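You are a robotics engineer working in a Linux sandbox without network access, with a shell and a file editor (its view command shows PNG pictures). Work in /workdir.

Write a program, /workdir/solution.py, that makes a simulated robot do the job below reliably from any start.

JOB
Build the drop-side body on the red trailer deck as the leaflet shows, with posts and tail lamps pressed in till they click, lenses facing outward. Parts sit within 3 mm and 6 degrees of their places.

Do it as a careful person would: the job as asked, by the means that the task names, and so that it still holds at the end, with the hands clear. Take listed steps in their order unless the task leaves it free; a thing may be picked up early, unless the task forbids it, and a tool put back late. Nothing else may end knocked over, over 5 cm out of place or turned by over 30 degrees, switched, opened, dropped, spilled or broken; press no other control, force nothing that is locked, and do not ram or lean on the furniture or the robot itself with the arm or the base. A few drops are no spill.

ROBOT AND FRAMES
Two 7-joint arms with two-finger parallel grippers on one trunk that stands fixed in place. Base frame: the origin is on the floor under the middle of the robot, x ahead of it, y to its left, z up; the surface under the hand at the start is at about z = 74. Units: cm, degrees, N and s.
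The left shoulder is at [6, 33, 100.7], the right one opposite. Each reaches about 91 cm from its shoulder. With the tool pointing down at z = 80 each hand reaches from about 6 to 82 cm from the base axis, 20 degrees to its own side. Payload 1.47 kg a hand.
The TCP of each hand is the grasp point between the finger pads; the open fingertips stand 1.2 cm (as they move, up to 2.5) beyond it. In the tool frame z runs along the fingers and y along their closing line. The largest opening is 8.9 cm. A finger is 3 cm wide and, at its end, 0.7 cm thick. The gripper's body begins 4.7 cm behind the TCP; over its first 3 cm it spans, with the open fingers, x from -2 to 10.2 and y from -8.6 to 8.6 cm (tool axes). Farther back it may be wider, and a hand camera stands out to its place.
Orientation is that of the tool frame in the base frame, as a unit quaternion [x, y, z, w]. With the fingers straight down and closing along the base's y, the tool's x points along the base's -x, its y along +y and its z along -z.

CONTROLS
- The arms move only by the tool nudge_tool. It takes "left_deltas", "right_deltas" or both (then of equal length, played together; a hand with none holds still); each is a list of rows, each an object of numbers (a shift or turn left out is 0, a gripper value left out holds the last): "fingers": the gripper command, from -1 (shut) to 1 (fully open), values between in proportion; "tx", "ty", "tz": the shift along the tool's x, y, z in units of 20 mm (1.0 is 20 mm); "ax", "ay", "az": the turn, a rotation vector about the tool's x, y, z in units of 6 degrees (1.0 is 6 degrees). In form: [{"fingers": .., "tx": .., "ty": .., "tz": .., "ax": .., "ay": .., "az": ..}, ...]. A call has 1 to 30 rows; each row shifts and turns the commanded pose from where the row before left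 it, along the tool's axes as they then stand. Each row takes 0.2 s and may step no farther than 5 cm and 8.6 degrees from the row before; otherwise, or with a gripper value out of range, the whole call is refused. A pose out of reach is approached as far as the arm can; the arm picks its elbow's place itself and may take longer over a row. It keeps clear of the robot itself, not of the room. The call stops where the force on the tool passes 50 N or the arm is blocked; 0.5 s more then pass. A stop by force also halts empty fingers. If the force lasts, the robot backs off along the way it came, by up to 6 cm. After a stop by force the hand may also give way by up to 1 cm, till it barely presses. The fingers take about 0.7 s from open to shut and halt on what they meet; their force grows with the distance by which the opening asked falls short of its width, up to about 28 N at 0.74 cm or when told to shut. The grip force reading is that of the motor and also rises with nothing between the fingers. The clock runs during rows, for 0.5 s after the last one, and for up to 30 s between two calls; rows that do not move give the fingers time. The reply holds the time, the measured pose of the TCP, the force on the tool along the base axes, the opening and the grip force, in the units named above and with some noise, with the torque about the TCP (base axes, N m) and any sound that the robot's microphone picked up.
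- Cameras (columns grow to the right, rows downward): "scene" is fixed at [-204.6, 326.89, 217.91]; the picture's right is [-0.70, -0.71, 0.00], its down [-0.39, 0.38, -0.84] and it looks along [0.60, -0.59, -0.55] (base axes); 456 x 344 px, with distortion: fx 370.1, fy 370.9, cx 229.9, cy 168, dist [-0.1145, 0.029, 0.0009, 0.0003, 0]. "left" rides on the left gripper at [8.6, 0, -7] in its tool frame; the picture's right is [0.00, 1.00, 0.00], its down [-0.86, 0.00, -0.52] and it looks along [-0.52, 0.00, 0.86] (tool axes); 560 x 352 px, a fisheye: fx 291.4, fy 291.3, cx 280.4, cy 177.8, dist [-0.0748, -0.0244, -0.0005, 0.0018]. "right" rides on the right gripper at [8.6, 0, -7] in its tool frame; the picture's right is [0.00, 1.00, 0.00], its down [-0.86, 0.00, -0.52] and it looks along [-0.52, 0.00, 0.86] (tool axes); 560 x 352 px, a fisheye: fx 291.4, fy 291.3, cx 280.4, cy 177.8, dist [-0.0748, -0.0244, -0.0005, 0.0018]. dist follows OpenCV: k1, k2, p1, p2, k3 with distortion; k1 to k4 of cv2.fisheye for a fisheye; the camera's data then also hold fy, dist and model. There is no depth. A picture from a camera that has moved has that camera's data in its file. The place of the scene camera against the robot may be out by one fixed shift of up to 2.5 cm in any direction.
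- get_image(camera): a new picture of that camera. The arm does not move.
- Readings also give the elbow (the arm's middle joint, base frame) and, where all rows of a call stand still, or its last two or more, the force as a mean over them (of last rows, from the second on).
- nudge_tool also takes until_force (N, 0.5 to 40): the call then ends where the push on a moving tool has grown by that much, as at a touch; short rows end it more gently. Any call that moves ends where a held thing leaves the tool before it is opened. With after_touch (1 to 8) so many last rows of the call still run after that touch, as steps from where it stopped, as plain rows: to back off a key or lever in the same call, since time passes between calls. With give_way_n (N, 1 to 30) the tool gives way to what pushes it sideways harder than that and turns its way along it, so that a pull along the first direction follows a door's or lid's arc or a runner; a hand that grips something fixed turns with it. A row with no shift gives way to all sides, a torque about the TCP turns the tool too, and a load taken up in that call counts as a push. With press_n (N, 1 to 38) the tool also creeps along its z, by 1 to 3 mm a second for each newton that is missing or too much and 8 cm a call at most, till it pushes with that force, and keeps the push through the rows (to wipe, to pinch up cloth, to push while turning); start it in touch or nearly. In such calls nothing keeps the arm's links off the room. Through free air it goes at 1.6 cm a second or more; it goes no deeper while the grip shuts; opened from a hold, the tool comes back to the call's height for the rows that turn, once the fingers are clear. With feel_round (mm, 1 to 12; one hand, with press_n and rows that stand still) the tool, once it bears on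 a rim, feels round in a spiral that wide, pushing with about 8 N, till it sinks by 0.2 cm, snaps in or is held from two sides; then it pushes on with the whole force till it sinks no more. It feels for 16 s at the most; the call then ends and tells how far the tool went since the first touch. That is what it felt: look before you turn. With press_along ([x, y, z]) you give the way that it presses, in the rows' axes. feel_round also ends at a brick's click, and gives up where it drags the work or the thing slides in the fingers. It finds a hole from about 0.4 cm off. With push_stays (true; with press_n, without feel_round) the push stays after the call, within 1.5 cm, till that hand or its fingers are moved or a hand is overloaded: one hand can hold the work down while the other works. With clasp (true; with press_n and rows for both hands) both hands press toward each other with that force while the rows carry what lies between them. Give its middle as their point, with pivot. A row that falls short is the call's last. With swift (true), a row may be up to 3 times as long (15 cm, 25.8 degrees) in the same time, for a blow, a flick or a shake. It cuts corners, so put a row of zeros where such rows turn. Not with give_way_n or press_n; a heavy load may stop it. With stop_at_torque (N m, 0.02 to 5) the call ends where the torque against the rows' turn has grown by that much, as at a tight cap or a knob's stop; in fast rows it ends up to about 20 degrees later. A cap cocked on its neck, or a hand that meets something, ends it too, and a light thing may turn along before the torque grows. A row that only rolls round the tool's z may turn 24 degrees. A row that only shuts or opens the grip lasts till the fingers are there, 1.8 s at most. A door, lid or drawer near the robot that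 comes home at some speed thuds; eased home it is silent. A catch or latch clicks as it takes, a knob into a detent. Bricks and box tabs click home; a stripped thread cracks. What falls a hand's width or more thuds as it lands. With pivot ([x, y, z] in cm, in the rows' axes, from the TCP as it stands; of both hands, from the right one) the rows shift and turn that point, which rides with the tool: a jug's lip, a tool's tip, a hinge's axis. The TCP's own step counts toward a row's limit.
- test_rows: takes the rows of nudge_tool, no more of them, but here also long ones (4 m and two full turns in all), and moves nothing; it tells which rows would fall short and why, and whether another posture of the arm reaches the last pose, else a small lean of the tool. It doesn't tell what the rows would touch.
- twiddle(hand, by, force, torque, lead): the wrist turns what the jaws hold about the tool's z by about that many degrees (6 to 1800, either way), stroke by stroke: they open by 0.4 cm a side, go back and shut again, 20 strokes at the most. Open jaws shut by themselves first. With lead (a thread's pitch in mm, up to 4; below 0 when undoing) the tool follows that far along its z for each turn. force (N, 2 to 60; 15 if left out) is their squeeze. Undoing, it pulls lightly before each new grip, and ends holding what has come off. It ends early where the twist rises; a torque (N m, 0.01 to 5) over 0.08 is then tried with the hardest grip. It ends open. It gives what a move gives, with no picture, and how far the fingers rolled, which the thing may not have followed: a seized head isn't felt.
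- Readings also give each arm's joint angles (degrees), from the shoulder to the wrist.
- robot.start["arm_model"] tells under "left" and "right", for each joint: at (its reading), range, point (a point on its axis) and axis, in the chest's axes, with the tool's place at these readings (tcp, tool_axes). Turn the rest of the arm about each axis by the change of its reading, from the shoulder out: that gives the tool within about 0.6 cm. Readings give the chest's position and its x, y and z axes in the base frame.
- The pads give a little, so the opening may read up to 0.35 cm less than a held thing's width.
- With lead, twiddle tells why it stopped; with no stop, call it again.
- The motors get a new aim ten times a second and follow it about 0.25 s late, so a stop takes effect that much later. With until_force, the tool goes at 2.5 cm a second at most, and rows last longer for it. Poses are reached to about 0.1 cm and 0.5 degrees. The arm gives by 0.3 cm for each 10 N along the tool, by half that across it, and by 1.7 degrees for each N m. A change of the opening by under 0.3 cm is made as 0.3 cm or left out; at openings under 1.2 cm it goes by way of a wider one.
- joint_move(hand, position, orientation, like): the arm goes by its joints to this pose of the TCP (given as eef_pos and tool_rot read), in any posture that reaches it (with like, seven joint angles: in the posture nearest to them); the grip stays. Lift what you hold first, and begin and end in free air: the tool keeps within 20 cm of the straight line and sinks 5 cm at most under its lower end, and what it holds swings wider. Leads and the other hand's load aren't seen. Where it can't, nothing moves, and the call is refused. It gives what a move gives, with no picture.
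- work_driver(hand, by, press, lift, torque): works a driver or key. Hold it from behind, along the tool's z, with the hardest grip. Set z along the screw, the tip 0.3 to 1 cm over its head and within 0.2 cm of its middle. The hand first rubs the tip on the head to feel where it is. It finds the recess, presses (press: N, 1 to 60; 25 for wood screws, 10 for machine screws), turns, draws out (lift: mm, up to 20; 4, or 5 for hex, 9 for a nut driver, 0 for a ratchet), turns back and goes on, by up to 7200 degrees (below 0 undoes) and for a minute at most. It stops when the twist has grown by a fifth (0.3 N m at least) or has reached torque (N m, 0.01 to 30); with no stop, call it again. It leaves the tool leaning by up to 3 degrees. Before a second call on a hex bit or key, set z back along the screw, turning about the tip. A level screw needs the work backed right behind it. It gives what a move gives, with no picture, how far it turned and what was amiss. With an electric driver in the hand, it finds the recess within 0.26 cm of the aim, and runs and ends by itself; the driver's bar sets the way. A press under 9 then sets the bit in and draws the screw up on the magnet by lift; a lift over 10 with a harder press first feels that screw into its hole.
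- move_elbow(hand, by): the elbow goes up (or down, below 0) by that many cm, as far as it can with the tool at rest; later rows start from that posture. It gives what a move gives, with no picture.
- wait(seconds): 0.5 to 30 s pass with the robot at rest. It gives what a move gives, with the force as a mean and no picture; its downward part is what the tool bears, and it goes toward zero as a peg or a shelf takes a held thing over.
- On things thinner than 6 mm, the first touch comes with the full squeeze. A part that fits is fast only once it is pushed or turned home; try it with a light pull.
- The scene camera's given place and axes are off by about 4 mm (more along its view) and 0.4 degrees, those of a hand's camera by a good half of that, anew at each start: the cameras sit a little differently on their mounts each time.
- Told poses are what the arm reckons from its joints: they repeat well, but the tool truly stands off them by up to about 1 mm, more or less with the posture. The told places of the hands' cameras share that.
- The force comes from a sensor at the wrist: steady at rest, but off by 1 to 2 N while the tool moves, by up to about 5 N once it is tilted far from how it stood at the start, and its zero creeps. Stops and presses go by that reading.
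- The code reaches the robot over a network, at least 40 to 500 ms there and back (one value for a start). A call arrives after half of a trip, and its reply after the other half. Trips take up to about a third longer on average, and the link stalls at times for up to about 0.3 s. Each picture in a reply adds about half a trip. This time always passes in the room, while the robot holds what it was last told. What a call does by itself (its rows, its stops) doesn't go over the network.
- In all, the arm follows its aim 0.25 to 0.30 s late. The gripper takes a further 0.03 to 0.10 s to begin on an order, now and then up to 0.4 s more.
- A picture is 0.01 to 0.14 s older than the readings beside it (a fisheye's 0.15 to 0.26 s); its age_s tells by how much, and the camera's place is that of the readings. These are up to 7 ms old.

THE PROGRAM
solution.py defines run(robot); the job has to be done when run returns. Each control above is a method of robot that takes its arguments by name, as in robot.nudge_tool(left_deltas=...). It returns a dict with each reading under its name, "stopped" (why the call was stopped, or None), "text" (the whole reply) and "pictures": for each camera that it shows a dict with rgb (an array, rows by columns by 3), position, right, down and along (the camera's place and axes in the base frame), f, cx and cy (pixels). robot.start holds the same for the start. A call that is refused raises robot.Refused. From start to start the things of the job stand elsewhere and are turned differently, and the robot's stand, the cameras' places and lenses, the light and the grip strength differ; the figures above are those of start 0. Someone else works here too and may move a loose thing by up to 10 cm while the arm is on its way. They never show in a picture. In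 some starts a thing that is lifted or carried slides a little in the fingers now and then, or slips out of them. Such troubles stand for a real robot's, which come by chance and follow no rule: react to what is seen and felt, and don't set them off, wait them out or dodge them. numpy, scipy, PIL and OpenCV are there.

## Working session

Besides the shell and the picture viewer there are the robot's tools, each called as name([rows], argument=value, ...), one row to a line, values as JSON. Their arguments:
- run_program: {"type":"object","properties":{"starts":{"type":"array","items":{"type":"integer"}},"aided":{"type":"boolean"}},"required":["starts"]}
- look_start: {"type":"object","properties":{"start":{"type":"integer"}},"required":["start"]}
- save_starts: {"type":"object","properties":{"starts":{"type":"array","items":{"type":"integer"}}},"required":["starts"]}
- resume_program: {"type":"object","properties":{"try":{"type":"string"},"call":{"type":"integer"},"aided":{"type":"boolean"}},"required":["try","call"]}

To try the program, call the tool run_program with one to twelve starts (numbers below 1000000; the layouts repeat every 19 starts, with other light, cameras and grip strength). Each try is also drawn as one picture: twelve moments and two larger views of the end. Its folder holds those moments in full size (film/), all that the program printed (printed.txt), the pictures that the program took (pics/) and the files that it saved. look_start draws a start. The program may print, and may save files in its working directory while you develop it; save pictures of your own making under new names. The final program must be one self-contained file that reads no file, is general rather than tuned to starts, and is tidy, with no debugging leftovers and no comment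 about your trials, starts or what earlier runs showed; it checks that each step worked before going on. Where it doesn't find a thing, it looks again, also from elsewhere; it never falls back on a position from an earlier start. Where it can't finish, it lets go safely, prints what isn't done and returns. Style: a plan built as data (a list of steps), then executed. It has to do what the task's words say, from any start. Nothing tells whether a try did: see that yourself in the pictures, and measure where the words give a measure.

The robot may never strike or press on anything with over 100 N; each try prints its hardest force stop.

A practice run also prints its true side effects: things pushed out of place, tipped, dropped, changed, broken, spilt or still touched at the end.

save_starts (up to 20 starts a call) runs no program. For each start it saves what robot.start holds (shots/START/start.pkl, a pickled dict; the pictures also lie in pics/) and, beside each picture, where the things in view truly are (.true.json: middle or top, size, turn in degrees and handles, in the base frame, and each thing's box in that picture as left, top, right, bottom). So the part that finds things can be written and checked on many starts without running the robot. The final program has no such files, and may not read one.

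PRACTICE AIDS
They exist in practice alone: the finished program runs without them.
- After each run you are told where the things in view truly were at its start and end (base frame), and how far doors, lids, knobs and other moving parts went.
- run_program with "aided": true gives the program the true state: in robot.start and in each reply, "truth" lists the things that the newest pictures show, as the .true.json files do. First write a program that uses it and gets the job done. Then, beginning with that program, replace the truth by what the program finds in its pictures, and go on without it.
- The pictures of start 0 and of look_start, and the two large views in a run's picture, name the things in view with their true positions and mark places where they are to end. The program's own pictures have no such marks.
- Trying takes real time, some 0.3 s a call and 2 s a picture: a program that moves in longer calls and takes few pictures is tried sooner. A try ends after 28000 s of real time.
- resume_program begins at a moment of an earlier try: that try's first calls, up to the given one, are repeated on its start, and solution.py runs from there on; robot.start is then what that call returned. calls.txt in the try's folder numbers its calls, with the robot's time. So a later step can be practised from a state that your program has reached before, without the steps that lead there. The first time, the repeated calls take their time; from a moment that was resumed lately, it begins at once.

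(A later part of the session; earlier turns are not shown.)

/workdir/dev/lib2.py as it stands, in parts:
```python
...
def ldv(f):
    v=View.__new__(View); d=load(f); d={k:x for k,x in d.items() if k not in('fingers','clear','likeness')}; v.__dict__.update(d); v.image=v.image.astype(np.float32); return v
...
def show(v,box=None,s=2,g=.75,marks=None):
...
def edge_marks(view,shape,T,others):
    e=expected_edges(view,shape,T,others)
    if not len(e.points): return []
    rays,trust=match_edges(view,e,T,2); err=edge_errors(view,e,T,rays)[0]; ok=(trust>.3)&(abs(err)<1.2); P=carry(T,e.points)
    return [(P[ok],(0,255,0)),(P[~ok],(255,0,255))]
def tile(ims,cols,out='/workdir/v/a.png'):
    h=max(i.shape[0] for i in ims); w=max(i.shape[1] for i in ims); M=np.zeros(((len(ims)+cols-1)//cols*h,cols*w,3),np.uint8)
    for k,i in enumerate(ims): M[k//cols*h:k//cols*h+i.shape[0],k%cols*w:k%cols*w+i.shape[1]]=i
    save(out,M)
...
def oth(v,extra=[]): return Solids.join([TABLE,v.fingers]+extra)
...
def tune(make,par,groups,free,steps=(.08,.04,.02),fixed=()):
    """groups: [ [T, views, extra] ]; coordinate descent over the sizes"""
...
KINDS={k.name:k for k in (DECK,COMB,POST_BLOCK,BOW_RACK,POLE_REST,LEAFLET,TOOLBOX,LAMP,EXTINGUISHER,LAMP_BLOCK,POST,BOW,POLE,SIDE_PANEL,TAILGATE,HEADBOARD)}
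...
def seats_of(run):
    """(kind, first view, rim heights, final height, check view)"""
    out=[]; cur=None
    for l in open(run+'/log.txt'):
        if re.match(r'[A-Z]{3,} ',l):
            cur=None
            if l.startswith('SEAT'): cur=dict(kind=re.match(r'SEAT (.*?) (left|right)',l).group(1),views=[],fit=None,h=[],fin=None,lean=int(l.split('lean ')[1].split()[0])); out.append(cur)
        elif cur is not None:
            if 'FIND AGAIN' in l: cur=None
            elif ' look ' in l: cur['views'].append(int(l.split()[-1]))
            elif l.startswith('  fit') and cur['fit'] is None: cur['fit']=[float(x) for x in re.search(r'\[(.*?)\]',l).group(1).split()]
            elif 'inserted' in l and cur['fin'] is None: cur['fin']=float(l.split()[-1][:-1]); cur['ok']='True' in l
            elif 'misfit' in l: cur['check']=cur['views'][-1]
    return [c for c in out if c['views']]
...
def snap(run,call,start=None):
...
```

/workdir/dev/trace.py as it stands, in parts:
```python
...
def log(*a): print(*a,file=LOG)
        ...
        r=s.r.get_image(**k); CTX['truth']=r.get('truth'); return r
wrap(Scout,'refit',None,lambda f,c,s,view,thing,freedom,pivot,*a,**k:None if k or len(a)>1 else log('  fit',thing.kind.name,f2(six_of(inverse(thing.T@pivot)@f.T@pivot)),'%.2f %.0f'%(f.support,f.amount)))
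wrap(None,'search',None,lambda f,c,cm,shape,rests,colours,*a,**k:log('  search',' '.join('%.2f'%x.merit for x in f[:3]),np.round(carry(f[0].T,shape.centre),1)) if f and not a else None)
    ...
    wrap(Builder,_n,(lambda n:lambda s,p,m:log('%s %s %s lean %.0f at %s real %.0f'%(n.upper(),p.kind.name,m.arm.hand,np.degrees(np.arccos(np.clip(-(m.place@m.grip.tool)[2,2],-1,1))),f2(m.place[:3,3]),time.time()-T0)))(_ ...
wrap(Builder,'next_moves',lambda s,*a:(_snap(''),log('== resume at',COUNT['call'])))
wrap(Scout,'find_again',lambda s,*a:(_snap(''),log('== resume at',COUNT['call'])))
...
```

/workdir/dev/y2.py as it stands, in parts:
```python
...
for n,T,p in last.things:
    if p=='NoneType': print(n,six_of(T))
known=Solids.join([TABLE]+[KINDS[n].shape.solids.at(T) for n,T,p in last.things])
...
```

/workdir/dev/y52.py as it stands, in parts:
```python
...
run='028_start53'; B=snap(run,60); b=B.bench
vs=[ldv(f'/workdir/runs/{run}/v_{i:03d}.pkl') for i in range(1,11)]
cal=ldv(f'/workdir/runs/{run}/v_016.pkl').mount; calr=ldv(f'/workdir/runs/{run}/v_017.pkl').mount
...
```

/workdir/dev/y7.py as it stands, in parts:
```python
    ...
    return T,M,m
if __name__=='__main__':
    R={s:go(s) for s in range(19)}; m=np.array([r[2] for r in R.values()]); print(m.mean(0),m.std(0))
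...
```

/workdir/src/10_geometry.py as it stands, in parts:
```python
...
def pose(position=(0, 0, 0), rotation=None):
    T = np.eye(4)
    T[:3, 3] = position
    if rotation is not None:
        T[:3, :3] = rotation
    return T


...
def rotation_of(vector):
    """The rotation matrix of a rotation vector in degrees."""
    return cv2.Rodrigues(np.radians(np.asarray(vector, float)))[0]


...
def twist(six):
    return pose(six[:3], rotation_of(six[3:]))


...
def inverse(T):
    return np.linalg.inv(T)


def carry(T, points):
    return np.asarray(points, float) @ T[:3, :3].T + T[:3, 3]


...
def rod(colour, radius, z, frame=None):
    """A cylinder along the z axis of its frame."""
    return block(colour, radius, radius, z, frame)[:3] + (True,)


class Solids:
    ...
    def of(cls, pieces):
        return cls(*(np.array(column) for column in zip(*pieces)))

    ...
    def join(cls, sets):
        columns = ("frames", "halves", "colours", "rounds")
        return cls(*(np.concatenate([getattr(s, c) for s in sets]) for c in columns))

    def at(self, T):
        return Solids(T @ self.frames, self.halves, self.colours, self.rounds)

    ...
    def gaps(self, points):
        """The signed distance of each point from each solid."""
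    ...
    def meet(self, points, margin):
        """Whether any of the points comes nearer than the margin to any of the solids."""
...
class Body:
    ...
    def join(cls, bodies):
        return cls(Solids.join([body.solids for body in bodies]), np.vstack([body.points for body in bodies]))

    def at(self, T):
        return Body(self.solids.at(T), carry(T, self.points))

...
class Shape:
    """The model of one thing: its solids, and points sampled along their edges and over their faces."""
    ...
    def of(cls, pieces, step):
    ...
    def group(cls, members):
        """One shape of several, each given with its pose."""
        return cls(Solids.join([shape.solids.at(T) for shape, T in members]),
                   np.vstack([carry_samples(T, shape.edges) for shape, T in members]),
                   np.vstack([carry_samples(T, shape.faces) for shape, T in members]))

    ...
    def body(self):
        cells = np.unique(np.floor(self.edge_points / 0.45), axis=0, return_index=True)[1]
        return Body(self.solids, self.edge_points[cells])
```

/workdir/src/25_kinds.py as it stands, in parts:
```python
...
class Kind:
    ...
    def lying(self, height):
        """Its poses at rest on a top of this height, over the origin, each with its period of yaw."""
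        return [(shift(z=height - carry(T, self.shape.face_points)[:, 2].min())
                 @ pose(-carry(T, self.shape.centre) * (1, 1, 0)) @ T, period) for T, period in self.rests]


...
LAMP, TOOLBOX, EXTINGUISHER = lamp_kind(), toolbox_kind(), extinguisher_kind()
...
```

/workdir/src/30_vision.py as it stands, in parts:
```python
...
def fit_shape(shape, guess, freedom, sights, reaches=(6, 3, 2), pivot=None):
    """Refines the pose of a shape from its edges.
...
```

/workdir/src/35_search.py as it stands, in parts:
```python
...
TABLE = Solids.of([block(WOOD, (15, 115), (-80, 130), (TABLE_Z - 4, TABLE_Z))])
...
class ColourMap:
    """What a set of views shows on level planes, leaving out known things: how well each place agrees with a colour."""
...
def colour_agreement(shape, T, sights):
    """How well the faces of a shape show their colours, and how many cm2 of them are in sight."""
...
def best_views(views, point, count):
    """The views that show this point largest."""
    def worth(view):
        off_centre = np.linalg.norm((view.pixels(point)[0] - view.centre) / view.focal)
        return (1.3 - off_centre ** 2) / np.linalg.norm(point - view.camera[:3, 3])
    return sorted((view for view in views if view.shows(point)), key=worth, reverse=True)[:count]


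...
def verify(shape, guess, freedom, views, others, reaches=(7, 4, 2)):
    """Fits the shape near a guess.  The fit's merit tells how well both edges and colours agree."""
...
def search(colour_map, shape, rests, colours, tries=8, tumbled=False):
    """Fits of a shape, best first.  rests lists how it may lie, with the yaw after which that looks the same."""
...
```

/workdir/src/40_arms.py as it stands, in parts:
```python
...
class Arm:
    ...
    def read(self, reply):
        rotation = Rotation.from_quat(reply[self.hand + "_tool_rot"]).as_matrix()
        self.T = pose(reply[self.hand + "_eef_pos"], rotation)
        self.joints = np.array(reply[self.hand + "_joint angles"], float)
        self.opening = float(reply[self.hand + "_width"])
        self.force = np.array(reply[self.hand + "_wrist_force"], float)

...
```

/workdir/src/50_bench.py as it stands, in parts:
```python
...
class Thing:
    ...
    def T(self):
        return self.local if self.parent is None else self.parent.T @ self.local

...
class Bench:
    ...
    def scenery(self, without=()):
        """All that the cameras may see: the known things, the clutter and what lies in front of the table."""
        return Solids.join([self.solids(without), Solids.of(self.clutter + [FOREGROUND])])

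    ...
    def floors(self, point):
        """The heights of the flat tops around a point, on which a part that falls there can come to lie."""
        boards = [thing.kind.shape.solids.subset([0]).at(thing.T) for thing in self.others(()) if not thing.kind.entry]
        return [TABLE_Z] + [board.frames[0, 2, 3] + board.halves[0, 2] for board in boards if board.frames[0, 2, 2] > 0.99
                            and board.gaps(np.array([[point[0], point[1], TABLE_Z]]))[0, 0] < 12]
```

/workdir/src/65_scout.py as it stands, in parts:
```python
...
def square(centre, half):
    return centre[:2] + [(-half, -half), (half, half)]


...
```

View /workdir/v/a.png

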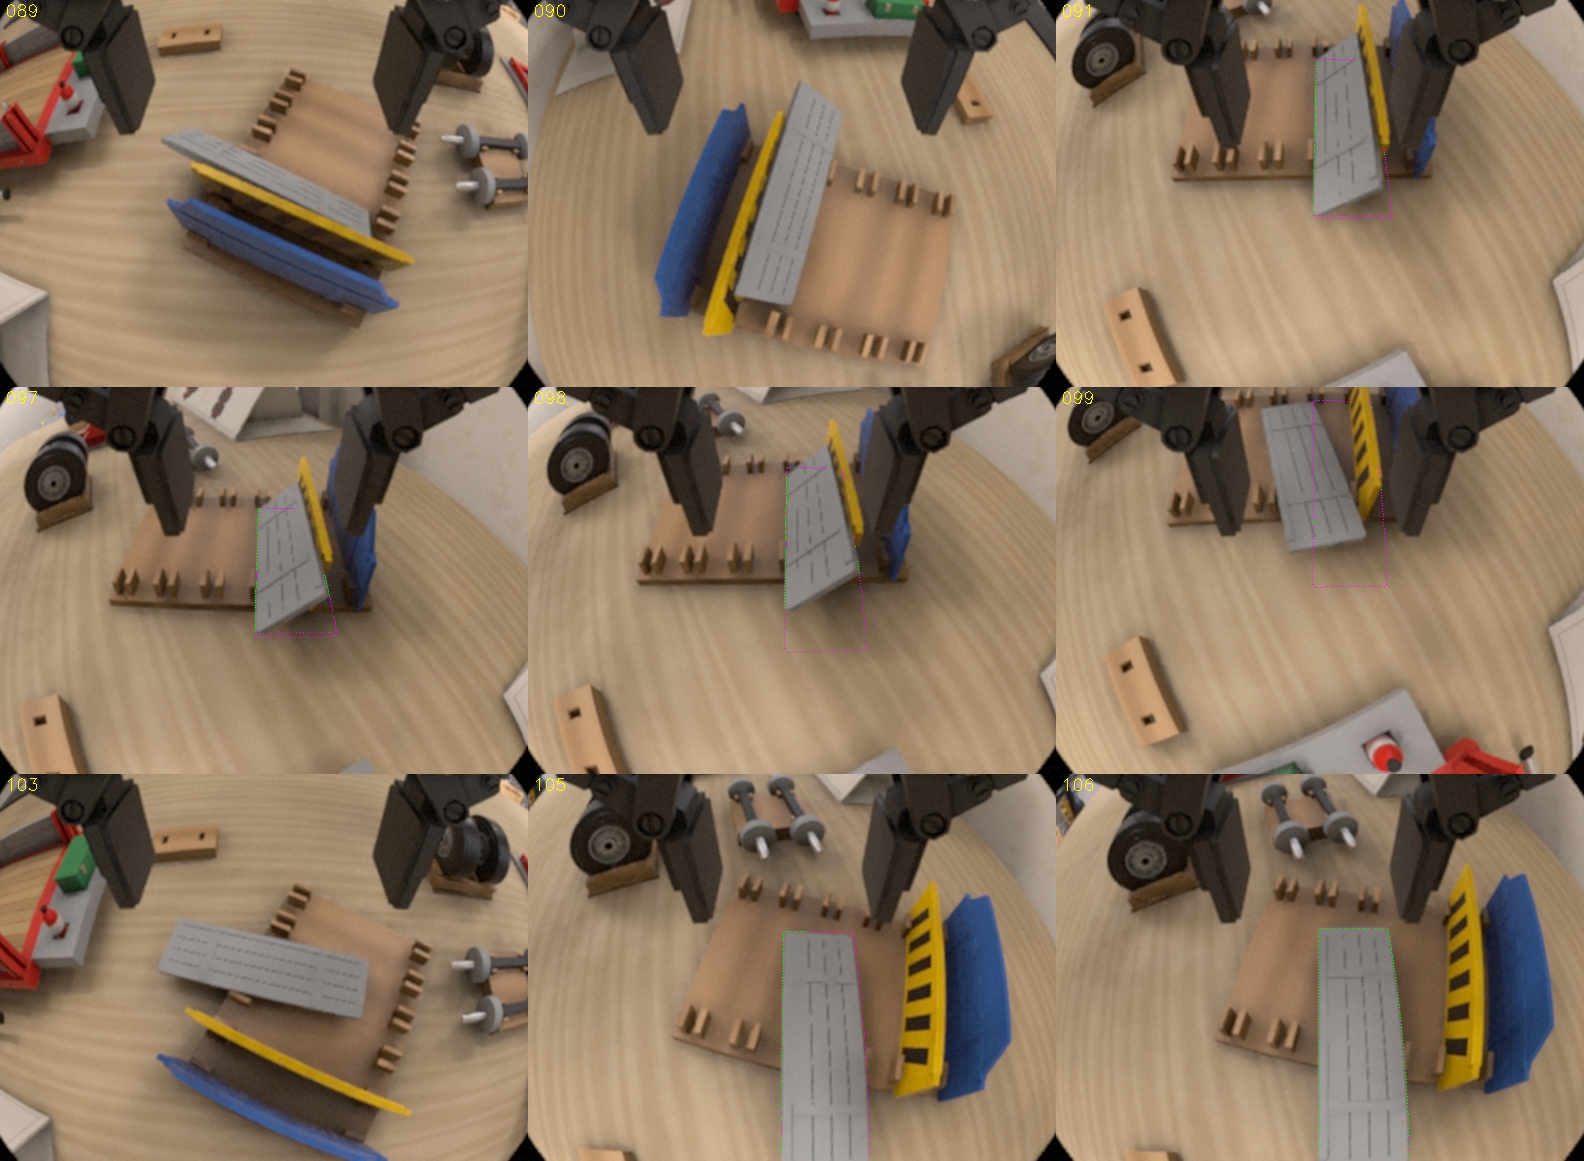

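```bash
cd /workdir/dev && cat > y53.py <<'EOF'
from lib2 import *
def cases():
    for f in sorted(glob.glob('/workdir/runs/0[2-9]*/log.txt')+glob.glob('/workdir/runs/019*/log.txt')):
        L=open(f).read().split('\n'); run=f.split('/')[-2]; cur=None
        for i,l in enumerate(L):
            if l.startswith('== resume'): call=int(l.split()[-1])
            if 'FIND AGAIN' in l: cur=dict(run=run,call=call,kind=l.split('AGAIN ')[1],views=[],merit=None)
            elif cur and ' look ' in l: cur['views'].append(int(l.split()[-1]))
            elif cur and l.startswith('  search'): cur['merit']=float(l.split()[1])
            elif cur and 'FOUND' in l:
                cur['at']=np.array([float(x) for x in re.search(r'\[(.*?)\]',l).group(1).split()]); cur['line']=l
                if cur['merit'] is not None and KINDS[cur['kind']].entry: yield cur
                cur=None
def setup(c):
    B=snap(c['run'],c['call']); b=B.bench; part=[t for t in b.things if t.lost and t.kind.name==c['kind']][0]
    vs=[ldv(f"/workdir/runs/{c['run']}/v_{i:03d}.pkl") for i in c['views']]
    known=b.scenery(without=[part]+[a.load for a in b.arms]); shape=part.kind.shape; centre=c['at']
    rests=[r for h in b.floors(centre) for r in part.kind.lying(h)]
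    cm=ColourMap(best_views(vs,centre,4),known,square(centre,8+1.5*shape.radius))
    return b,part,cm,rests
if __name__=='__main__':
    cs=list(cases()); print(len(cs))
    for i,c in enumerate(cs): print(i,c['run'],c['call'],c['kind'],c['merit'],c['line'][8:].replace('NoneType ','').replace('truth None',''))
EOF
OMP_NUM_THREADS=1 python y53.py | awk '{print}' | cut -c1-130 | head -100
```

```text
Traceback (most recent call last):
  File "/workdir/dev/y53.py", line 22, in <module>
    cs=list(cases()); print(len(cs))
  File "/workdir/dev/y53.py", line 9, in cases
    elif cur and l.startswith('  search'): cur['merit']=float(l.split()[1])
                                                        ~~~~~^^^^^^^^^^^^^^
ValueError: could not convert string to float: '(2,'
```

```bash
cd /workdir/dev && sed -i "s/elif cur and l.startswith('  search')/elif cur and re.match(r'  search [0-9]',l)/" y53.py; OMP_NUM_THREADS=1 python y53.py | cut -c1-130 | head -100
```

```text
67
0 020_start1 41 tail lamp 0.72 [58.03 11.82 74.60] up [-1.00 0.00 0.00] 
1 020_start1 95 fire extinguisher 0.2 [67.44 4.17 80.71] up [0.41 0.20 -0.89] 
2 020_start1 166 fire extinguisher 0.05 [49.25 -0.80 74.62] up [-1.00 0.00 0.00] 
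3 020_start1 217 toolbox 0.76 [53.41 8.87 80.08] up [0.00 0.00 1.00] truth ('[-0.01 0.03 0.02]', 0)
4 020_start1 283 post 0.68 [69.00 -28.29 74.80] up [-1.00 0.00 0.00] truth ('[0.10 0.09 0.00]', 90)
5 020_start1 308 post 0.4 [72.87 -37.43 77.70] up [-0.00 -0.01 1.00] truth ('[0.13 0.03 0.10]', 0)
6 020_start1 423 side panel 0.41 [73.24 3.26 76.22] up [0.00 0.02 1.00] truth ('[-0.04 0.04 0.08]', 0)
7 020_start1 524 roof bow 0.51 [59.20 5.68 87.35] up [-0.05 -0.22 0.97] truth ('[0.00 0.02 0.05]', 14)
8 020_start1 546 roof bow 0.46 [49.57 -48.08 76.45] up [0.01 0.98 -0.20] truth ('[-0.07 -0.02 -0.05]', 103)
9 020_start1 930 ridge pole 0.33 [76.16 -16.36 77.37] up [0.01 -0.18 -0.98] truth ('[0.04 0.26 0.03]', 11)
10 020_start1 976 ridge pole 0.3 [60.44 -5.19 85.13] up [0.07 -0.89 -0.44] truth ('[-0.24 -6.81 -0.43]', 56)
11 020_start1 994 ridge pole 0.24 [60.34 -7.99 84.89] up [0.07 -0.04 1.00] truth ('[-0.14 -4.01 -0.19]', 56)
12 020_start1 1068 ridge pole 0.33 [60.17 -12.31 84.63] up [0.08 0.19 -0.98] truth ('[0.03 0.31 0.07]', 56)
13 020_start1 1128 ridge pole 0.36 [60.29 4.01 84.72] up [-0.16 0.98 -0.11] truth ('[0.11 -16.31 -0.02]', 146)
14 020_start1 1160 ridge pole 0.22 [60.55 -11.16 83.98] up [-0.18 0.42 -0.89] truth ('[-0.15 -1.14 0.72]', 146)
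15 020_start2 58 tail lamp 0.56 [39.60 1.05 79.19] up [-1.00 0.00 0.00] 
16 020_start2 113 tail lamp 0.76 [46.77 26.23 74.60] up [-1.00 0.00 0.00] truth ('[0.23 0.07 -0.00]', 90)
17 020_start2 192 toolbox 0.89 [69.70 10.33 75.52] up [0.00 0.00 -1.00] truth ('[0.10 -0.03 -0.02]', 180)
18 020_start2 315 post 0.89 [73.21 -14.88 74.80] up [-1.00 0.00 0.00] truth ('[-14.71 -1.32 6.30]', 0)
19 020_start2 386 side panel 0.52 [62.70 12.10 76.30] up [-0.01 -0.01 -1.00] truth ('[0.10 -0.00 0.00]', 0)
20 020_start2 483 side panel 0.41 [69.82 30.90 76.98] up [-0.04 0.58 -0.81] truth ('[-0.12 0.00 -0.38]', 132)
21 021_start1 91 tail lamp 0.8 [55.36 12.58 74.60] up [-1.00 0.00 0.00] 
22 021_start1 112 tail lamp 0.79 [47.80 12.52 74.60] up [-1.00 0.00 0.00] 
23 022_start1 372 post 0.79 [72.35 -37.94 74.80] up [-1.00 0.00 0.00] truth ('[0.15 0.04 0.00]', 90)
24 023_start24 427 roof bow 0.54 [50.39 -46.87 76.23] up [0.00 -0.98 -0.22] 
25 023_start30 332 headboard 0.66 [73.47 30.64 75.99] up [0.14 0.99 -0.03] 
26 023_start30 453 ridge pole 0.37 [75.37 -4.87 77.28] up [-0.01 0.33 -0.94] 
27 023_start30 473 ridge pole 0.32 [75.41 -6.23 77.39] up [0.02 -0.72 -0.69] 
28 026_start33 430 ridge pole 0.41 [77.72 -2.91 77.53] up [-0.01 0.83 0.56] 
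29 026_start34 67 tail lamp 0.59 [63.89 42.97 74.60] up [1.00 0.00 0.00] 
30 026_start34 91 tail lamp 0.59 [73.13 39.49 74.60] up [1.00 0.00 0.00] 
31 026_start35 75 tail lamp 0.62 [69.37 16.81 74.60] up [1.00 0.00 0.00] 
32 026_start45 137 toolbox 0.83 [49.02 42.44 75.53] up [0.00 0.00 1.00] 
33 027_start42 68 tail lamp 0.6 [55.34 -24.76 76.00] up [0.11 -0.65 -0.75] 
34 027_start47 251 side panel 0.33 [67.30 19.37 78.10] up [0.08 -0.07 0.99] 
35 027_start48 123 fire extinguisher 0.4 [64.23 5.31 79.89] up [-0.08 -0.33 0.94] 
36 027_start50 318 side panel 0.8 [48.21 10.43 74.30] up [-0.00 1.00 -0.00] 
37 027_start55 389 roof bow 0.34 [51.60 -33.62 81.45] up [-0.37 0.21 0.91] 
38 028_start49 110 toolbox 0.92 [53.05 41.00 75.53] up [0.00 0.00 1.00] 
39 028_start52 93 tail lamp 0.53 [51.79 5.38 74.60] up [1.00 0.00 0.00] 
40 028_start53 67 tail lamp 0.53 [68.39 45.09 74.60] up [1.00 0.00 0.00] 
41 028_start53 85 tail lamp 0.61 [68.90 45.09 74.60] up [1.00 0.00 0.00] 
42 028_start53 102 tail lamp 0.65 [69.30 45.04 74.60] up [1.00 0.00 0.00] 
43 028_start60 387 roof bow 0.65 [60.59 -41.70 75.58] up [0.00 1.00 0.00] 
44 028_start60 430 roof bow 0.7 [60.54 -41.56 75.58] up [0.00 1.00 0.00] 
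45 028_start61 98 fire extinguisher 0.69 [62.19 44.58 74.62] up [-1.00 0.00 0.00] 
46 028_start61 367 headboard 0.42 [79.89 22.41 75.16] up [-0.00 0.93 0.36] 
47 028_start61 388 headboard 0.76 [85.99 24.45 74.49] up [0.04 0.99 -0.11] 
48 028_start61 410 headboard 0.65 [88.15 24.29 74.30] up [0.00 1.00 0.00] 
49 028_start61 432 headboard 0.89 [90.66 22.82 74.30] up [0.00 1.00 0.00] 
50 028_start61 454 headboard 0.9 [92.31 21.65 74.30] up [0.00 1.00 0.00] 
51 028_start61 476 headboard 0.89 [92.48 21.61 74.30] up [0.00 1.00 0.00] 
52 028_start61 498 headboard 0.9 [92.90 21.22 74.30] up [0.00 1.00 0.00] 
53 028_start61 520 headboard 0.89 [92.96 21.26 74.30] up [0.00 1.00 0.00] 
54 028_start61 542 headboard 0.9 [92.99 21.17 74.30] up [0.00 1.00 0.00] 
55 028_start61 564 headboard 0.88 [93.08 21.17 74.30] up [0.00 1.00 0.00] 
56 028_start61 586 headboard 0.88 [93.20 21.16 74.30] up [0.00 1.00 0.00] 
57 032_start53 67 tail lamp 0.57 [67.73 45.15 74.60] up [1.00 0.00 0.00] 
58 032_start57 130 fire extinguisher 0.29 [35.12 35.92 75.88] up [0.12 0.42 -0.90] 
59 032_start57 193 fire extinguisher 0.33 [35.52 35.85 76.14] up [0.00 0.00 1.00] 
60 032_start57 396 side panel 0.51 [74.54 30.91 75.54] up [0.11 0.99 0.04] 
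61 032_start57 414 side panel 0.49 [74.55 30.89 75.73] up [0.11 0.99 -0.03] 
62 032_start57 446 side panel 0.7 [69.52 30.91 76.56] up [0.00 1.00 -0.07] 
63 032_start59 102 fire extinguisher 0.29 [62.69 20.09 76.14] up [0.00 0.00 1.00] 
64 032_start60 321 headboard 0.57 [75.92 20.33 77.92] up [0.01 -0.10 1.00] 
65 032_start61 99 fire extinguisher 0.72 [67.76 45.57 74.62] up [-1.00 0.00 0.00] 
66 032_start61 221 post 0.52 [59.14 15.40 79.31] up [-1.00 0.00 0.00] 
```

```bash
cd /workdir/dev && cat > y54.py <<'EOF'
from y53 import *
cs=list(cases())
for n in map(int,sys.argv[1:]):
    c=cs[n]; b,part,cm,rests=setup(c); shape=part.kind.shape
    t=time.time(); fits=search(cm,shape,rests,part.kind.colours,tumbled=True); t1=time.time()-t
    best=verify(shape,fits[0].T,(0.4,0.4,0.4,8,8,8),cm.views,cm.known,(4,3,2))
    print(n,c['kind'],c['line'][8:].replace('NoneType ','').replace('truth None',''),'\n   first %.2f/%.2f'%(fits[0].merit,best.merit),carry(best.T,shape.centre),best.T[2,:3],'%.1fs'%t1)
    rng=np.random.default_rng(0); t=time.time(); P=pose(shape.centre)
    pts=shape.face_points-shape.centre; levers=np.sqrt((pts**2).sum(1).mean()-(pts**2).mean(0))
    for i in range(40):
        step=rng.normal(size=6)*np.r_[.3,.3,.3,np.degrees(.6/levers)]
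        f=verify(shape,best.T@P@twist(step)@inverse(P),(0.8,0.8,0.8,15,15,15),cm.views,cm.known,(9,5,3,2))
        if f.merit>best.merit+0.01 and abs(cm.known.gaps(carry(f.T,shape.body.points)).min())<0.5: best=f; print('   %d %.2f'%(i,f.merit),carry(f.T,shape.centre),f.T[2,:3])
    print('   %.1fs'%(time.time()-t))
EOF
OMP_NUM_THREADS=1 python y54.py 60 61 62 64 7 8 20 24 25 33 34 37 46 35 58
```

```text
60 side panel [74.54 30.91 75.54] up [0.11 0.99 0.04]  
   first 0.54/0.53 [74.55 30.89 75.61] [-0.11  0.99 -0.02] 6.3s
   10 0.63 [74.45 30.69 75.69] [-0.11  0.99  0.01]
   20 0.66 [74.32 31.04 77.15] [-0.1   0.79  0.6 ]
   23 0.79 [74.19 31.1  77.29] [-0.1   0.73  0.68]
   35 0.81 [74.18 31.11 77.29] [-0.1   0.72  0.69]
   7.2s
61 side panel [74.55 30.89 75.73] up [0.11 0.99 -0.03]  
   first 0.49/0.53 [74.52 30.9  75.66] [ 0.11  0.99 -0.01] 5.7s
   4 0.54 [74.45 30.8  75.31] [0.11 0.95 0.3 ]
   35 0.57 [74.53 30.85 75.75] [ 0.11  0.99 -0.03]
   6.5s
62 side panel [69.52 30.91 76.56] up [0.00 1.00 -0.07]  
   first 0.70/0.81 [69.52 30.91 76.57] [-0.    1.    0.07] 4.4s
   8 0.84 [69.54 30.9  76.51] [0.01 0.99 0.12]
   6.6s
64 headboard [75.92 20.33 77.92] up [0.01 -0.10 1.00]  
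   first 0.61/0.71 [75.92 20.33 77.94] [-0.  -0.1  1. ] 6.0s
   7.9s
7 roof bow [59.20 5.68 87.35] up [-0.05 -0.22 0.97] truth ('[0.00 0.02 0.05]', 14) 
   first 0.69/0.81 [59.2   5.67 87.35] [0.05 0.23 0.97] 9.2s
   12.6s
8 roof bow [49.57 -48.08 76.45] up [0.01 0.98 -0.20] truth ('[-0.07 -0.02 -0.05]', 103) 
   first 0.64/0.75 [ 49.57 -48.08  76.45] [ 0.01  0.98 -0.2 ] 7.0s
   13 0.76 [ 49.55 -48.07  76.45] [ 0.01  0.98 -0.19]
   7.8s
20 side panel [69.82 30.90 76.98] up [-0.04 0.58 -0.81] truth ('[-0.12 0.00 -0.38]', 132) 
   first 0.51/0.66 [69.6  30.93 76.67] [0.06 0.71 0.7 ] 5.1s
   0 0.76 [69.6  30.94 76.6 ] [0.05 0.72 0.69]
   7.0s
24 roof bow [50.39 -46.87 76.23] up [0.00 -0.98 -0.22]  
   first 0.64/0.75 [ 50.39 -46.87  76.23] [ 0.   -0.98 -0.22] 6.6s
   8.8s
25 headboard [73.47 30.64 75.99] up [0.14 0.99 -0.03]  
   first 0.67/0.77 [73.47 30.64 75.99] [ 0.14  0.99 -0.03] 6.7s
   19 0.80 [73.48 30.65 75.99] [ 0.14  0.99 -0.03]
   32 0.82 [73.45 30.63 75.99] [ 0.13  0.98 -0.13]
   7.7s
33 tail lamp [55.34 -24.76 76.00] up [0.11 -0.65 -0.75]  
   first 0.62/0.72 [ 55.31 -24.78  75.87] [ 0.12 -0.67 -0.73] 4.5s
   23 0.74 [ 55.29 -24.78  75.79] [ 0.12 -0.68 -0.72]
   2.4s
34 side panel [67.30 19.37 78.10] up [0.08 -0.07 0.99]  
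   first 0.15/0.18 [66.36 21.68 77.18] [ 0.01 -0.49 -0.87] 7.0s
   5 0.21 [66.41 21.5  77.15] [-0.02 -0.46 -0.89]
   13 0.32 [67.11 21.18 76.94] [-0.   -0.16 -0.99]
   18 0.38 [67.17 20.86 76.9 ] [ 0.01 -0.12 -0.99]
   7.5s
37 roof bow [51.60 -33.62 81.45] up [-0.37 0.21 0.91]  
   first 0.67/0.78 [ 51.32 -33.32  80.71] [-0.22  0.19  0.96] 7.8s
   10.6s
46 headboard [79.89 22.41 75.16] up [-0.00 0.93 0.36]  
   first 0.65/0.77 [79.9  22.38 75.21] [-0.   -0.93 -0.36] 8.0s
   1 0.78 [79.88 22.4  75.12] [-0.   -0.92 -0.39]
   7.9s
35 fire extinguisher [64.23 5.31 79.89] up [-0.08 -0.33 0.94]  
   first 0.41/0.50 [64.25  5.3  79.92] [0.16 0.3  0.94] 5.3s
   3.5s
58 fire extinguisher [35.12 35.92 75.88] up [0.12 0.42 -0.90]  
   first 0.30/0.31 [35.56 35.9  76.26] [-0.03  0.02  1.  ] 2.3s
   2.8s
```

```bash
cd /workdir/dev && cat > y55.py <<'EOF'
from y53 import *
cs=list(cases())
for n in map(int,sys.argv[1:]):
    c=cs[n]; b,part,cm,rests=setup(c); shape=part.kind.shape
    fits=search(cm,shape,rests,part.kind.colours,tumbled=True)
    b0=verify(shape,fits[0].T,(0.4,0.4,0.4,8,8,8),cm.views,cm.known,(4,3,2))
    print(n,c['kind'],'first %.2f'%(b0.merit),carry(b0.T,shape.centre),b0.T[2,:3])
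    for seed in range(3):
        rng=np.random.default_rng(seed); t=time.time(); best=b0; at=[]
        for i in range(40):
            k=rng.integers(len(shape.edges)); p,w=shape.edge_points[k],shape.edge_ways[k]
            H=pose(p+rng.normal()*0.5*w,rotation_of(w*rng.uniform(-55,55)))@pose(-p)
            T=best.T@H
            if cm.known.meet(carry(T,shape.body.points),-1.0): continue
            f=verify(shape,T,(0.8,0.8,0.8,15,15,15),cm.views,cm.known,(9,5,3,2))
            if f.merit>best.merit+0.01 and abs(cm.known.gaps(carry(f.T,shape.body.points)).min())<0.5: best=f; at.append(i)
        print('   %.2f'%best.merit,carry(best.T,shape.centre),best.T[2,:3],at,'%.1fs'%(time.time()-t))
EOF
OMP_NUM_THREADS=1 python y55.py 60 61 34 20 25 58 1
```

```text
60 side panel first 0.53 [74.55 30.89 75.61] [-0.11  0.99 -0.02]
   0.79 [74.18 31.11 77.28] [-0.1   0.72  0.68] [0, 9] 5.2s
   0.79 [74.18 31.11 77.28] [-0.1   0.72  0.68] [13, 20] 5.2s
   0.80 [74.18 31.11 77.28] [-0.1   0.72  0.68] [7] 4.8s
61 side panel first 0.53 [74.52 30.9  75.66] [ 0.11  0.99 -0.01]
   0.81 [74.17 31.14 77.29] [ 0.11  0.72 -0.68] [1, 9] 4.9s
   0.80 [74.17 31.14 77.28] [ 0.11  0.73 -0.68] [6, 31] 4.3s
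   0.81 [74.16 31.14 77.28] [ 0.11  0.72 -0.68] [8, 21] 5.2s
34 side panel first 0.18 [66.36 21.68 77.18] [ 0.01 -0.49 -0.87]
   0.31 [67.19 21.84 76.91] [ 0.01 -0.12 -0.99] [6, 17] 5.9s
   0.29 [67.17 22.13 76.91] [ 0.01 -0.14 -0.99] [4] 5.5s
   0.36 [67.23 21.05 76.9 ] [ 0.01 -0.1  -1.  ] [4, 5, 21, 26, 39] 6.2s
20 side panel first 0.66 [69.6  30.93 76.67] [0.06 0.71 0.7 ]
   0.76 [69.6  30.94 76.6 ] [0.05 0.72 0.69] [6] 4.5s
   0.76 [69.6  30.94 76.6 ] [0.05 0.72 0.69] [2] 4.8s
   0.76 [69.6  30.94 76.6 ] [0.05 0.72 0.69] [3] 4.9s
25 headboard first 0.77 [73.47 30.64 75.99] [ 0.14  0.99 -0.03]
   0.82 [73.45 30.63 75.99] [ 0.13  0.98 -0.13] [9, 35] 4.7s
   0.82 [73.45 30.63 75.99] [ 0.13  0.98 -0.13] [12, 39] 4.5s
   0.80 [73.47 30.64 75.99] [ 0.14  0.99 -0.03] [3] 6.1s
58 fire extinguisher first 0.31 [35.56 35.9  76.26] [-0.03  0.02  1.  ]
   0.31 [35.56 35.9  76.26] [-0.03  0.02  1.  ] [] 2.8s
   0.32 [35.49 35.84 75.98] [-0.04 -0.03  1.  ] [26] 2.7s
   0.31 [35.56 35.9  76.26] [-0.03  0.02  1.  ] [] 2.5s
1 fire extinguisher first 0.14 [68.05  4.03 79.99] [-0.53 -0.05 -0.85]
   0.25 [67.46  4.07 80.51] [-0.39 -0.09 -0.92] [9, 17] 3.2s
   0.19 [67.73  4.15 80.76] [ 0.03 -0.14 -0.99] [7, 15, 35] 3.7s
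   0.28 [67.36  3.99 80.29] [-0.23 -0.12 -0.97] [4, 12] 3.2s
```

```bash
cd /workdir; for s in 57 59; do grep -n -B6 -A22 "TROUBLE the fire extinguisher was not" runs/032_start$s/log.txt | grep "look\|fit\|search\|FOUND\|TAKE\|TROUBLE" | cut -c1-120; done
```

```text
178-   #130 look l 029
179-  fit fire extinguisher [0.10 0.16 0.00 -0.00 0.00 -0.00] 0.47 36
180:  TROUBLE the fire extinguisher was not where it had been
186-   #134 look l 030
188-   #136 look l 031
190-   #138 look l 032
191-  search 0.31 0.05 0.05 [35.5 36.1 76.1]
193-   #140 look l 033
195-   #142 look l 034
196-  search 0.29 0.25 0.18 [35.5 35.9 76.1]
198-   #144 look l 035
200-   #146 look l 036
252-TAKE fire extinguisher left lean 72 at [36.04 35.93 77.81] real 486
256-   #193 look l 051
257-  fit fire extinguisher [-0.12 0.09 -0.00 -0.00 -0.00 0.04] 0.24 33
258:  TROUBLE the fire extinguisher was not where it had been
264-   #197 look l 052
266-   #199 look l 053
268-   #201 look l 054
269-  search 0.34 0.31 0.28 [35.6 36.  76.1]
271-   #203 look l 055
273-   #205 look l 056
274-  search 0.33 0.27 0.27 [35.5 35.9 76.1]
275-  FOUND [35.52 35.85 76.14] up [0.00 0.00 1.00] NoneType truth None
277-TAKE fire extinguisher left lean 15 at [35.52 35.85 74.00] real 522
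140-   #102 look l 025
141-  fit fire extinguisher [-0.01 -0.07 0.00 0.00 -0.00 0.00] 0.44 24
142:  TROUBLE the fire extinguisher was not where it had been
148-   #106 look l 026
150-   #108 look l 027
152-   #110 look l 028
153-  search 0.39 0.29 0.23 [62.7 20.1 76.1]
155-   #112 look l 029
157-   #114 look l 030
158-  search 0.29 0.25 0.23 [62.6 20.1 76.1]
159-  FOUND [62.69 20.09 76.14] up [0.00 0.00 1.00] NoneType truth None
161-TAKE fire extinguisher left lean 15 at [62.69 20.09 74.00] real 282
```

```bash
cd /workdir/dev && cat > y56.py <<'EOF'
from lib2 import *
ims=[]
for run,ids in (('032_start57',(29,33,34,55,56)),('032_start59',(25,29,30))):
    v0=ldv(f'/workdir/runs/{run}/v_{ids[0]:03d}.pkl'); T=[T for n,T,p in v0.things if 'exting' in n][0]
    vs=[ldv(f'/workdir/runs/{run}/v_{i:03d}.pkl') for i in ids]
    f=verify(EXTINGUISHER.shape,T,(.4,.4,.03,.1,.1,1),vs,TABLE); T=f.T
    for v in vs:
        o=oth(v); g=fit_shape(EXTINGUISHER.shape,T,(.3,.3,.03,.1,.1,1),[(v,o)])
        print(run,v.name,'%.2f %.0f'%(g.support,g.amount),colour_agreement(EXTINGUISHER.shape,g.T,[(v,o)]))
        for m in ([],edge_marks(v,EXTINGUISHER.shape,g.T,o)): ims.append(show(v,(carry(T,(0,0,2)),50,70),5,marks=m))
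tile(ims,6)
EOF
OMP_NUM_THREADS=1 python y56.py
```

```text
032_start57 029 0.48 36 (0.42271400424921196, 2.3283556900311386)
032_start57 033 0.54 29 (0.49358347460756713, 2.903491535212505)
032_start57 034 0.62 30 (0.5097407099260141, 2.579388020342081)
032_start57 055 0.60 31 (0.47677660094033064, 2.938256004692658)
032_start57 056 0.67 31 (0.5389890421093881, 2.538980147263825)
032_start59 025 0.44 24 (0.6001930931405685, 1.927904559483354)
032_start59 029 0.45 31 (0.42346711918071606, 3.0014303958085424)
032_start59 030 0.57 32 (0.5365384746846672, 2.7319549493947655)
```

View /workdir/v/a.png

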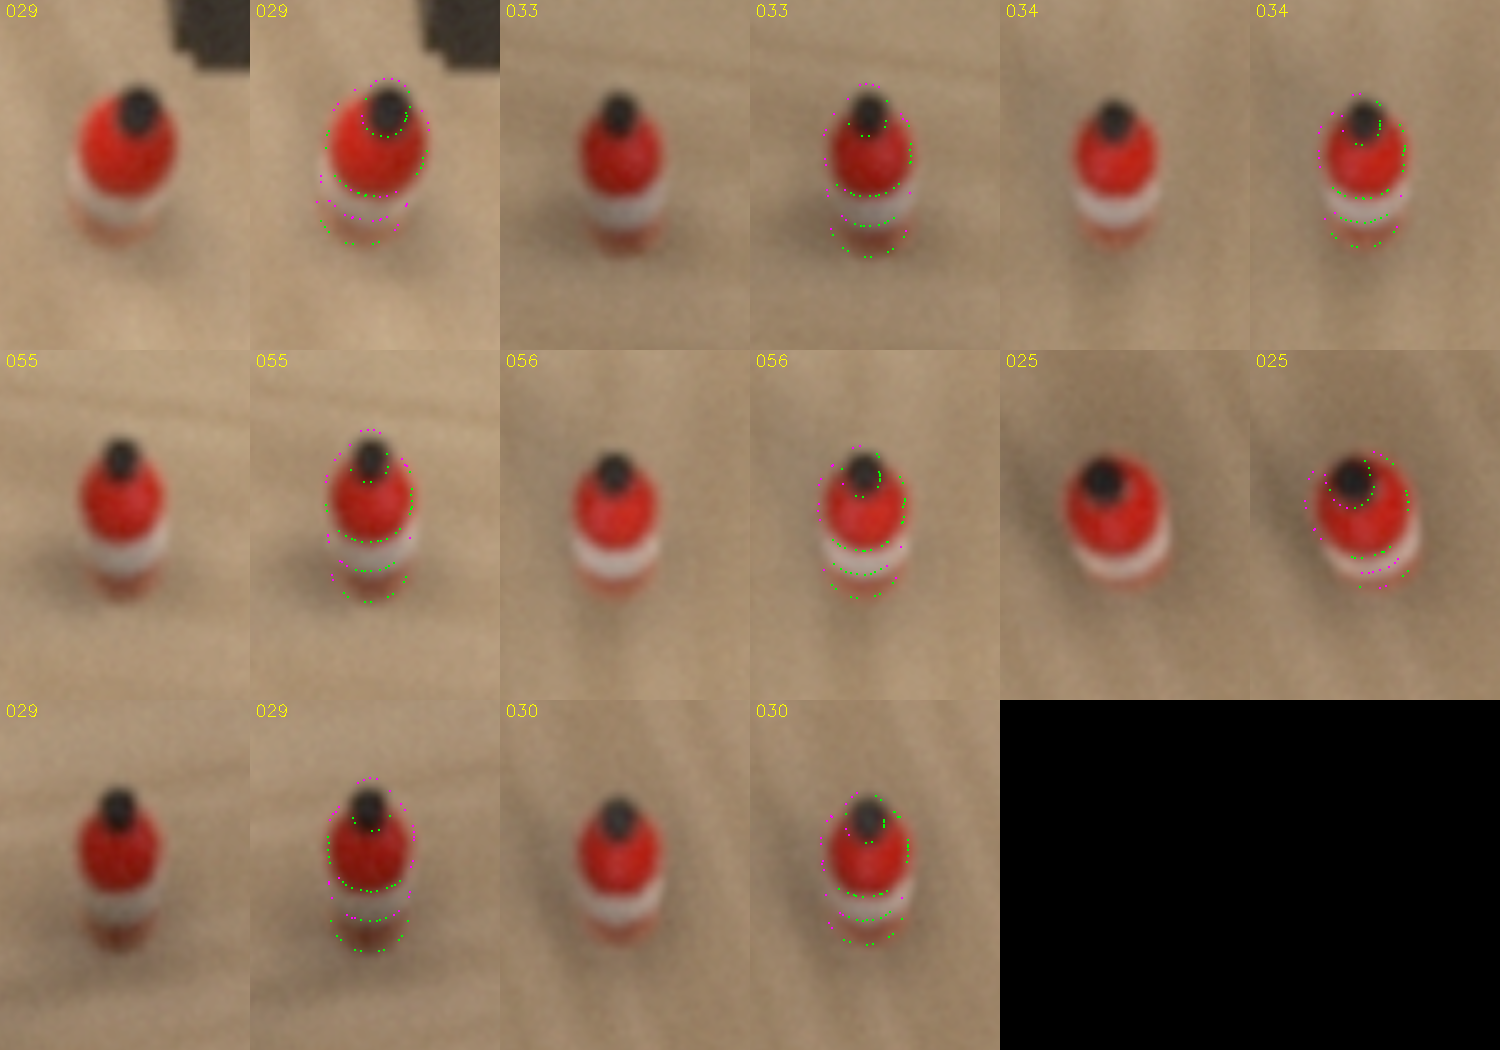

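```bash
cd /workdir/dev && cat > y57.py <<'EOF'
from lib2 import *
groups=[]
def add(run,ids,T=None,at=None):
    vs=[ldv(f'/workdir/runs/{run}/v_{i:03d}.pkl') for i in ids]
    if T is None: T=[T for n,T,p in vs[0].things if 'exting' in n][0]
    groups.append([T,vs,[]])
add('032_start57',(29,33,34,55,56)); add('032_start59',(25,29,30))
for run in sorted(glob.glob('/workdir/runs/032*')+glob.glob('/workdir/runs/028*')+glob.glob('/workdir/runs/027*')):
    L=open(run+'/log.txt').read().split('\n'); r=run.split('/')[-1]
    for i,l in enumerate(L):
        if l.startswith('TAKE fire') and r not in('032_start57','032_start59'):
            k=[j for j in range(i,i+12) if ' look ' in L[j]]
            if not k: continue
            n=int(L[k[0]].split()[-1]); v=ldv(f'{run}/v_{n:03d}.pkl'); e=[(T,p) for m,T,p in v.things if 'exting' in m][0]
            if e[1]!='NoneType': continue
            lying=abs(e[0][2,2])<.5
            print(r,n,lying,L[k[0]+1][23:])
            add(r,(n,) if not lying else (n,n-1,n-2),e[0])
def make(r,rb,b0,b1,z1,r2,z2,r3,z3,rc,top):
    return Shape.of([rod(RED, r, (0, b0)), rod(STEEL, rb, (b0, b1)), rod(RED, r, (b1, z1)),
                     rod(RED, r2, (z1, z2)), rod(RED, r3, (z2, z3)), rod(BLACK, rc, (z3, top))], 0.1),np.eye(4)
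par=dict(r=.66,rb=.67,b0=1.3,b1=2.43,z1=3.1,r2=.56,z2=3.4,r3=.4,z3=3.7,rc=.28,top=4.28)
S=tune(make,par,groups,(.3,.3,.04,.1,.1,2),steps=(.06,.03))
for g in groups:
    print(' '.join('%.2f>%.2f'%tuple(fit_shape(s,g[3],(.3,.3,.03,.1,.1,1),[(v,oth(v))]).support for s in (EXTINGUISHER.shape,S)) for v in g[1]))
EOF
OMP_NUM_THREADS=1 timeout 570 python y57.py
```

```text
027_start38 26 False  [0.09 0.05 -0.00 -0.00 -0.00 -0.00] 0.70 33
027_start40 23 False  [0.01 -0.04 -0.00 0.00 -0.00 0.00] 0.70 23
027_start43 25 False  [0.09 0.10 -0.00 -0.00 -0.00 0.00] 0.68 43
027_start44 23 False  [0.05 0.00 -0.00 0.00 -0.00 0.00] 0.66 41
027_start46 29 False  [-0.10 0.02 -0.00 -0.00 -0.00 0.00] 0.77 16
027_start47 23 False  [0.05 0.03 -0.00 0.00 0.00 -0.00] 0.73 39
027_start48 25 False  [0.02 0.08 -0.00 0.00 -0.00 -0.00] 0.85 15
027_start48 33 False  [0.00 0.01 -0.00 -0.00 -0.00 0.58] 0.73 32
027_start50 29 False  [-0.02 0.02 -0.00 0.00 -0.00 0.00] 0.97 22
027_start55 23 False  [-0.02 0.05 -0.00 0.00 -0.00 -0.00] 0.68 40
028_start42 23 False  [-0.01 0.12 0.00 -0.00 0.00 0.00] 0.60 41
028_start49 23 False  [-0.13 -0.07 -0.00 0.00 0.00 -0.00] 0.73 33
028_start51 26 False  [-0.12 0.11 -0.00 0.00 -0.00 0.00] 0.84 24
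028_start52 36 False  [0.09 -0.01 0.00 -0.00 0.00 -0.00] 0.58 41
028_start60 25 False  [0.04 0.11 0.00 -0.00 0.00 -0.00] 0.64 42
028_start61 23 False  [0.00 -0.10 -0.00 -0.00 0.00 -0.00] 0.61 42
028_start61 29 True  [0.04 -0.13 0.00 -0.00 -0.00 -1.38] 0.91 48
028_start68 23 False  [0.20 0.07 -0.00 0.00 0.00 -0.00] 0.77 32
032_start53 28 False  [0.04 -0.12 0.00 0.00 -0.00 -0.00] 0.64 39
032_start54 25 False  [0.07 0.04 -0.00 -0.00 -0.00 -0.00] 0.62 42
032_start56 25 False  [0.14 0.11 0.00 0.00 0.00 -0.00] 0.68 42
032_start58 23 False  [-0.15 0.06 -0.00 0.00 0.00 -0.00] 0.60 16
032_start60 25 False  [0.03 0.04 -0.00 -0.00 0.00 0.00] 0.61 42
032_start61 23 False  [0.06 -0.05 -0.00 -0.00 -0.00 0.00] 0.67 42
032_start61 29 True  [0.03 0.01 0.00 -0.00 0.00 -0.14] 0.88 57
start 0.552
0.651 {'r': 0.6, 'rb': 0.61, 'b0': 1.3, 'b1': 2.43, 'z1': 3.1, 'r2': 0.56, 'z2': 3.28, 'r3': 0.4, 'z3': 3.82, 'rc': 0.28, 'top': 4.22}
0.657 {'r': 0.6, 'rb': 0.61, 'b0': 1.3, 'b1': 2.43, 'z1': 3.1, 'r2': 0.53, 'z2': 3.28, 'r3': 0.37, 'z3': 3.82, 'rc': 0.28, 'top': 4.22}
0.47>0.65 0.56>0.81 0.62>0.76 0.57>0.81 0.67>0.74
0.43>0.60 0.45>0.78 0.58>0.76
0.70>0.71
0.70>0.75
0.68>0.74
0.67>0.79
0.77>0.95
0.73>0.76
0.84>0.99
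0.65>0.60
0.98>0.97
0.67>0.86
0.60>0.72
0.73>0.81
0.84>0.98
0.58>0.70
0.64>0.76
0.61>0.74
0.83>0.83 0.91>0.87 0.87>0.88
0.76>0.86
0.63>0.79
0.62>0.70
0.69>0.75
0.61>0.99
0.61>0.73
0.67>0.76
0.91>0.77 0.86>0.96 0.93>1.00
```

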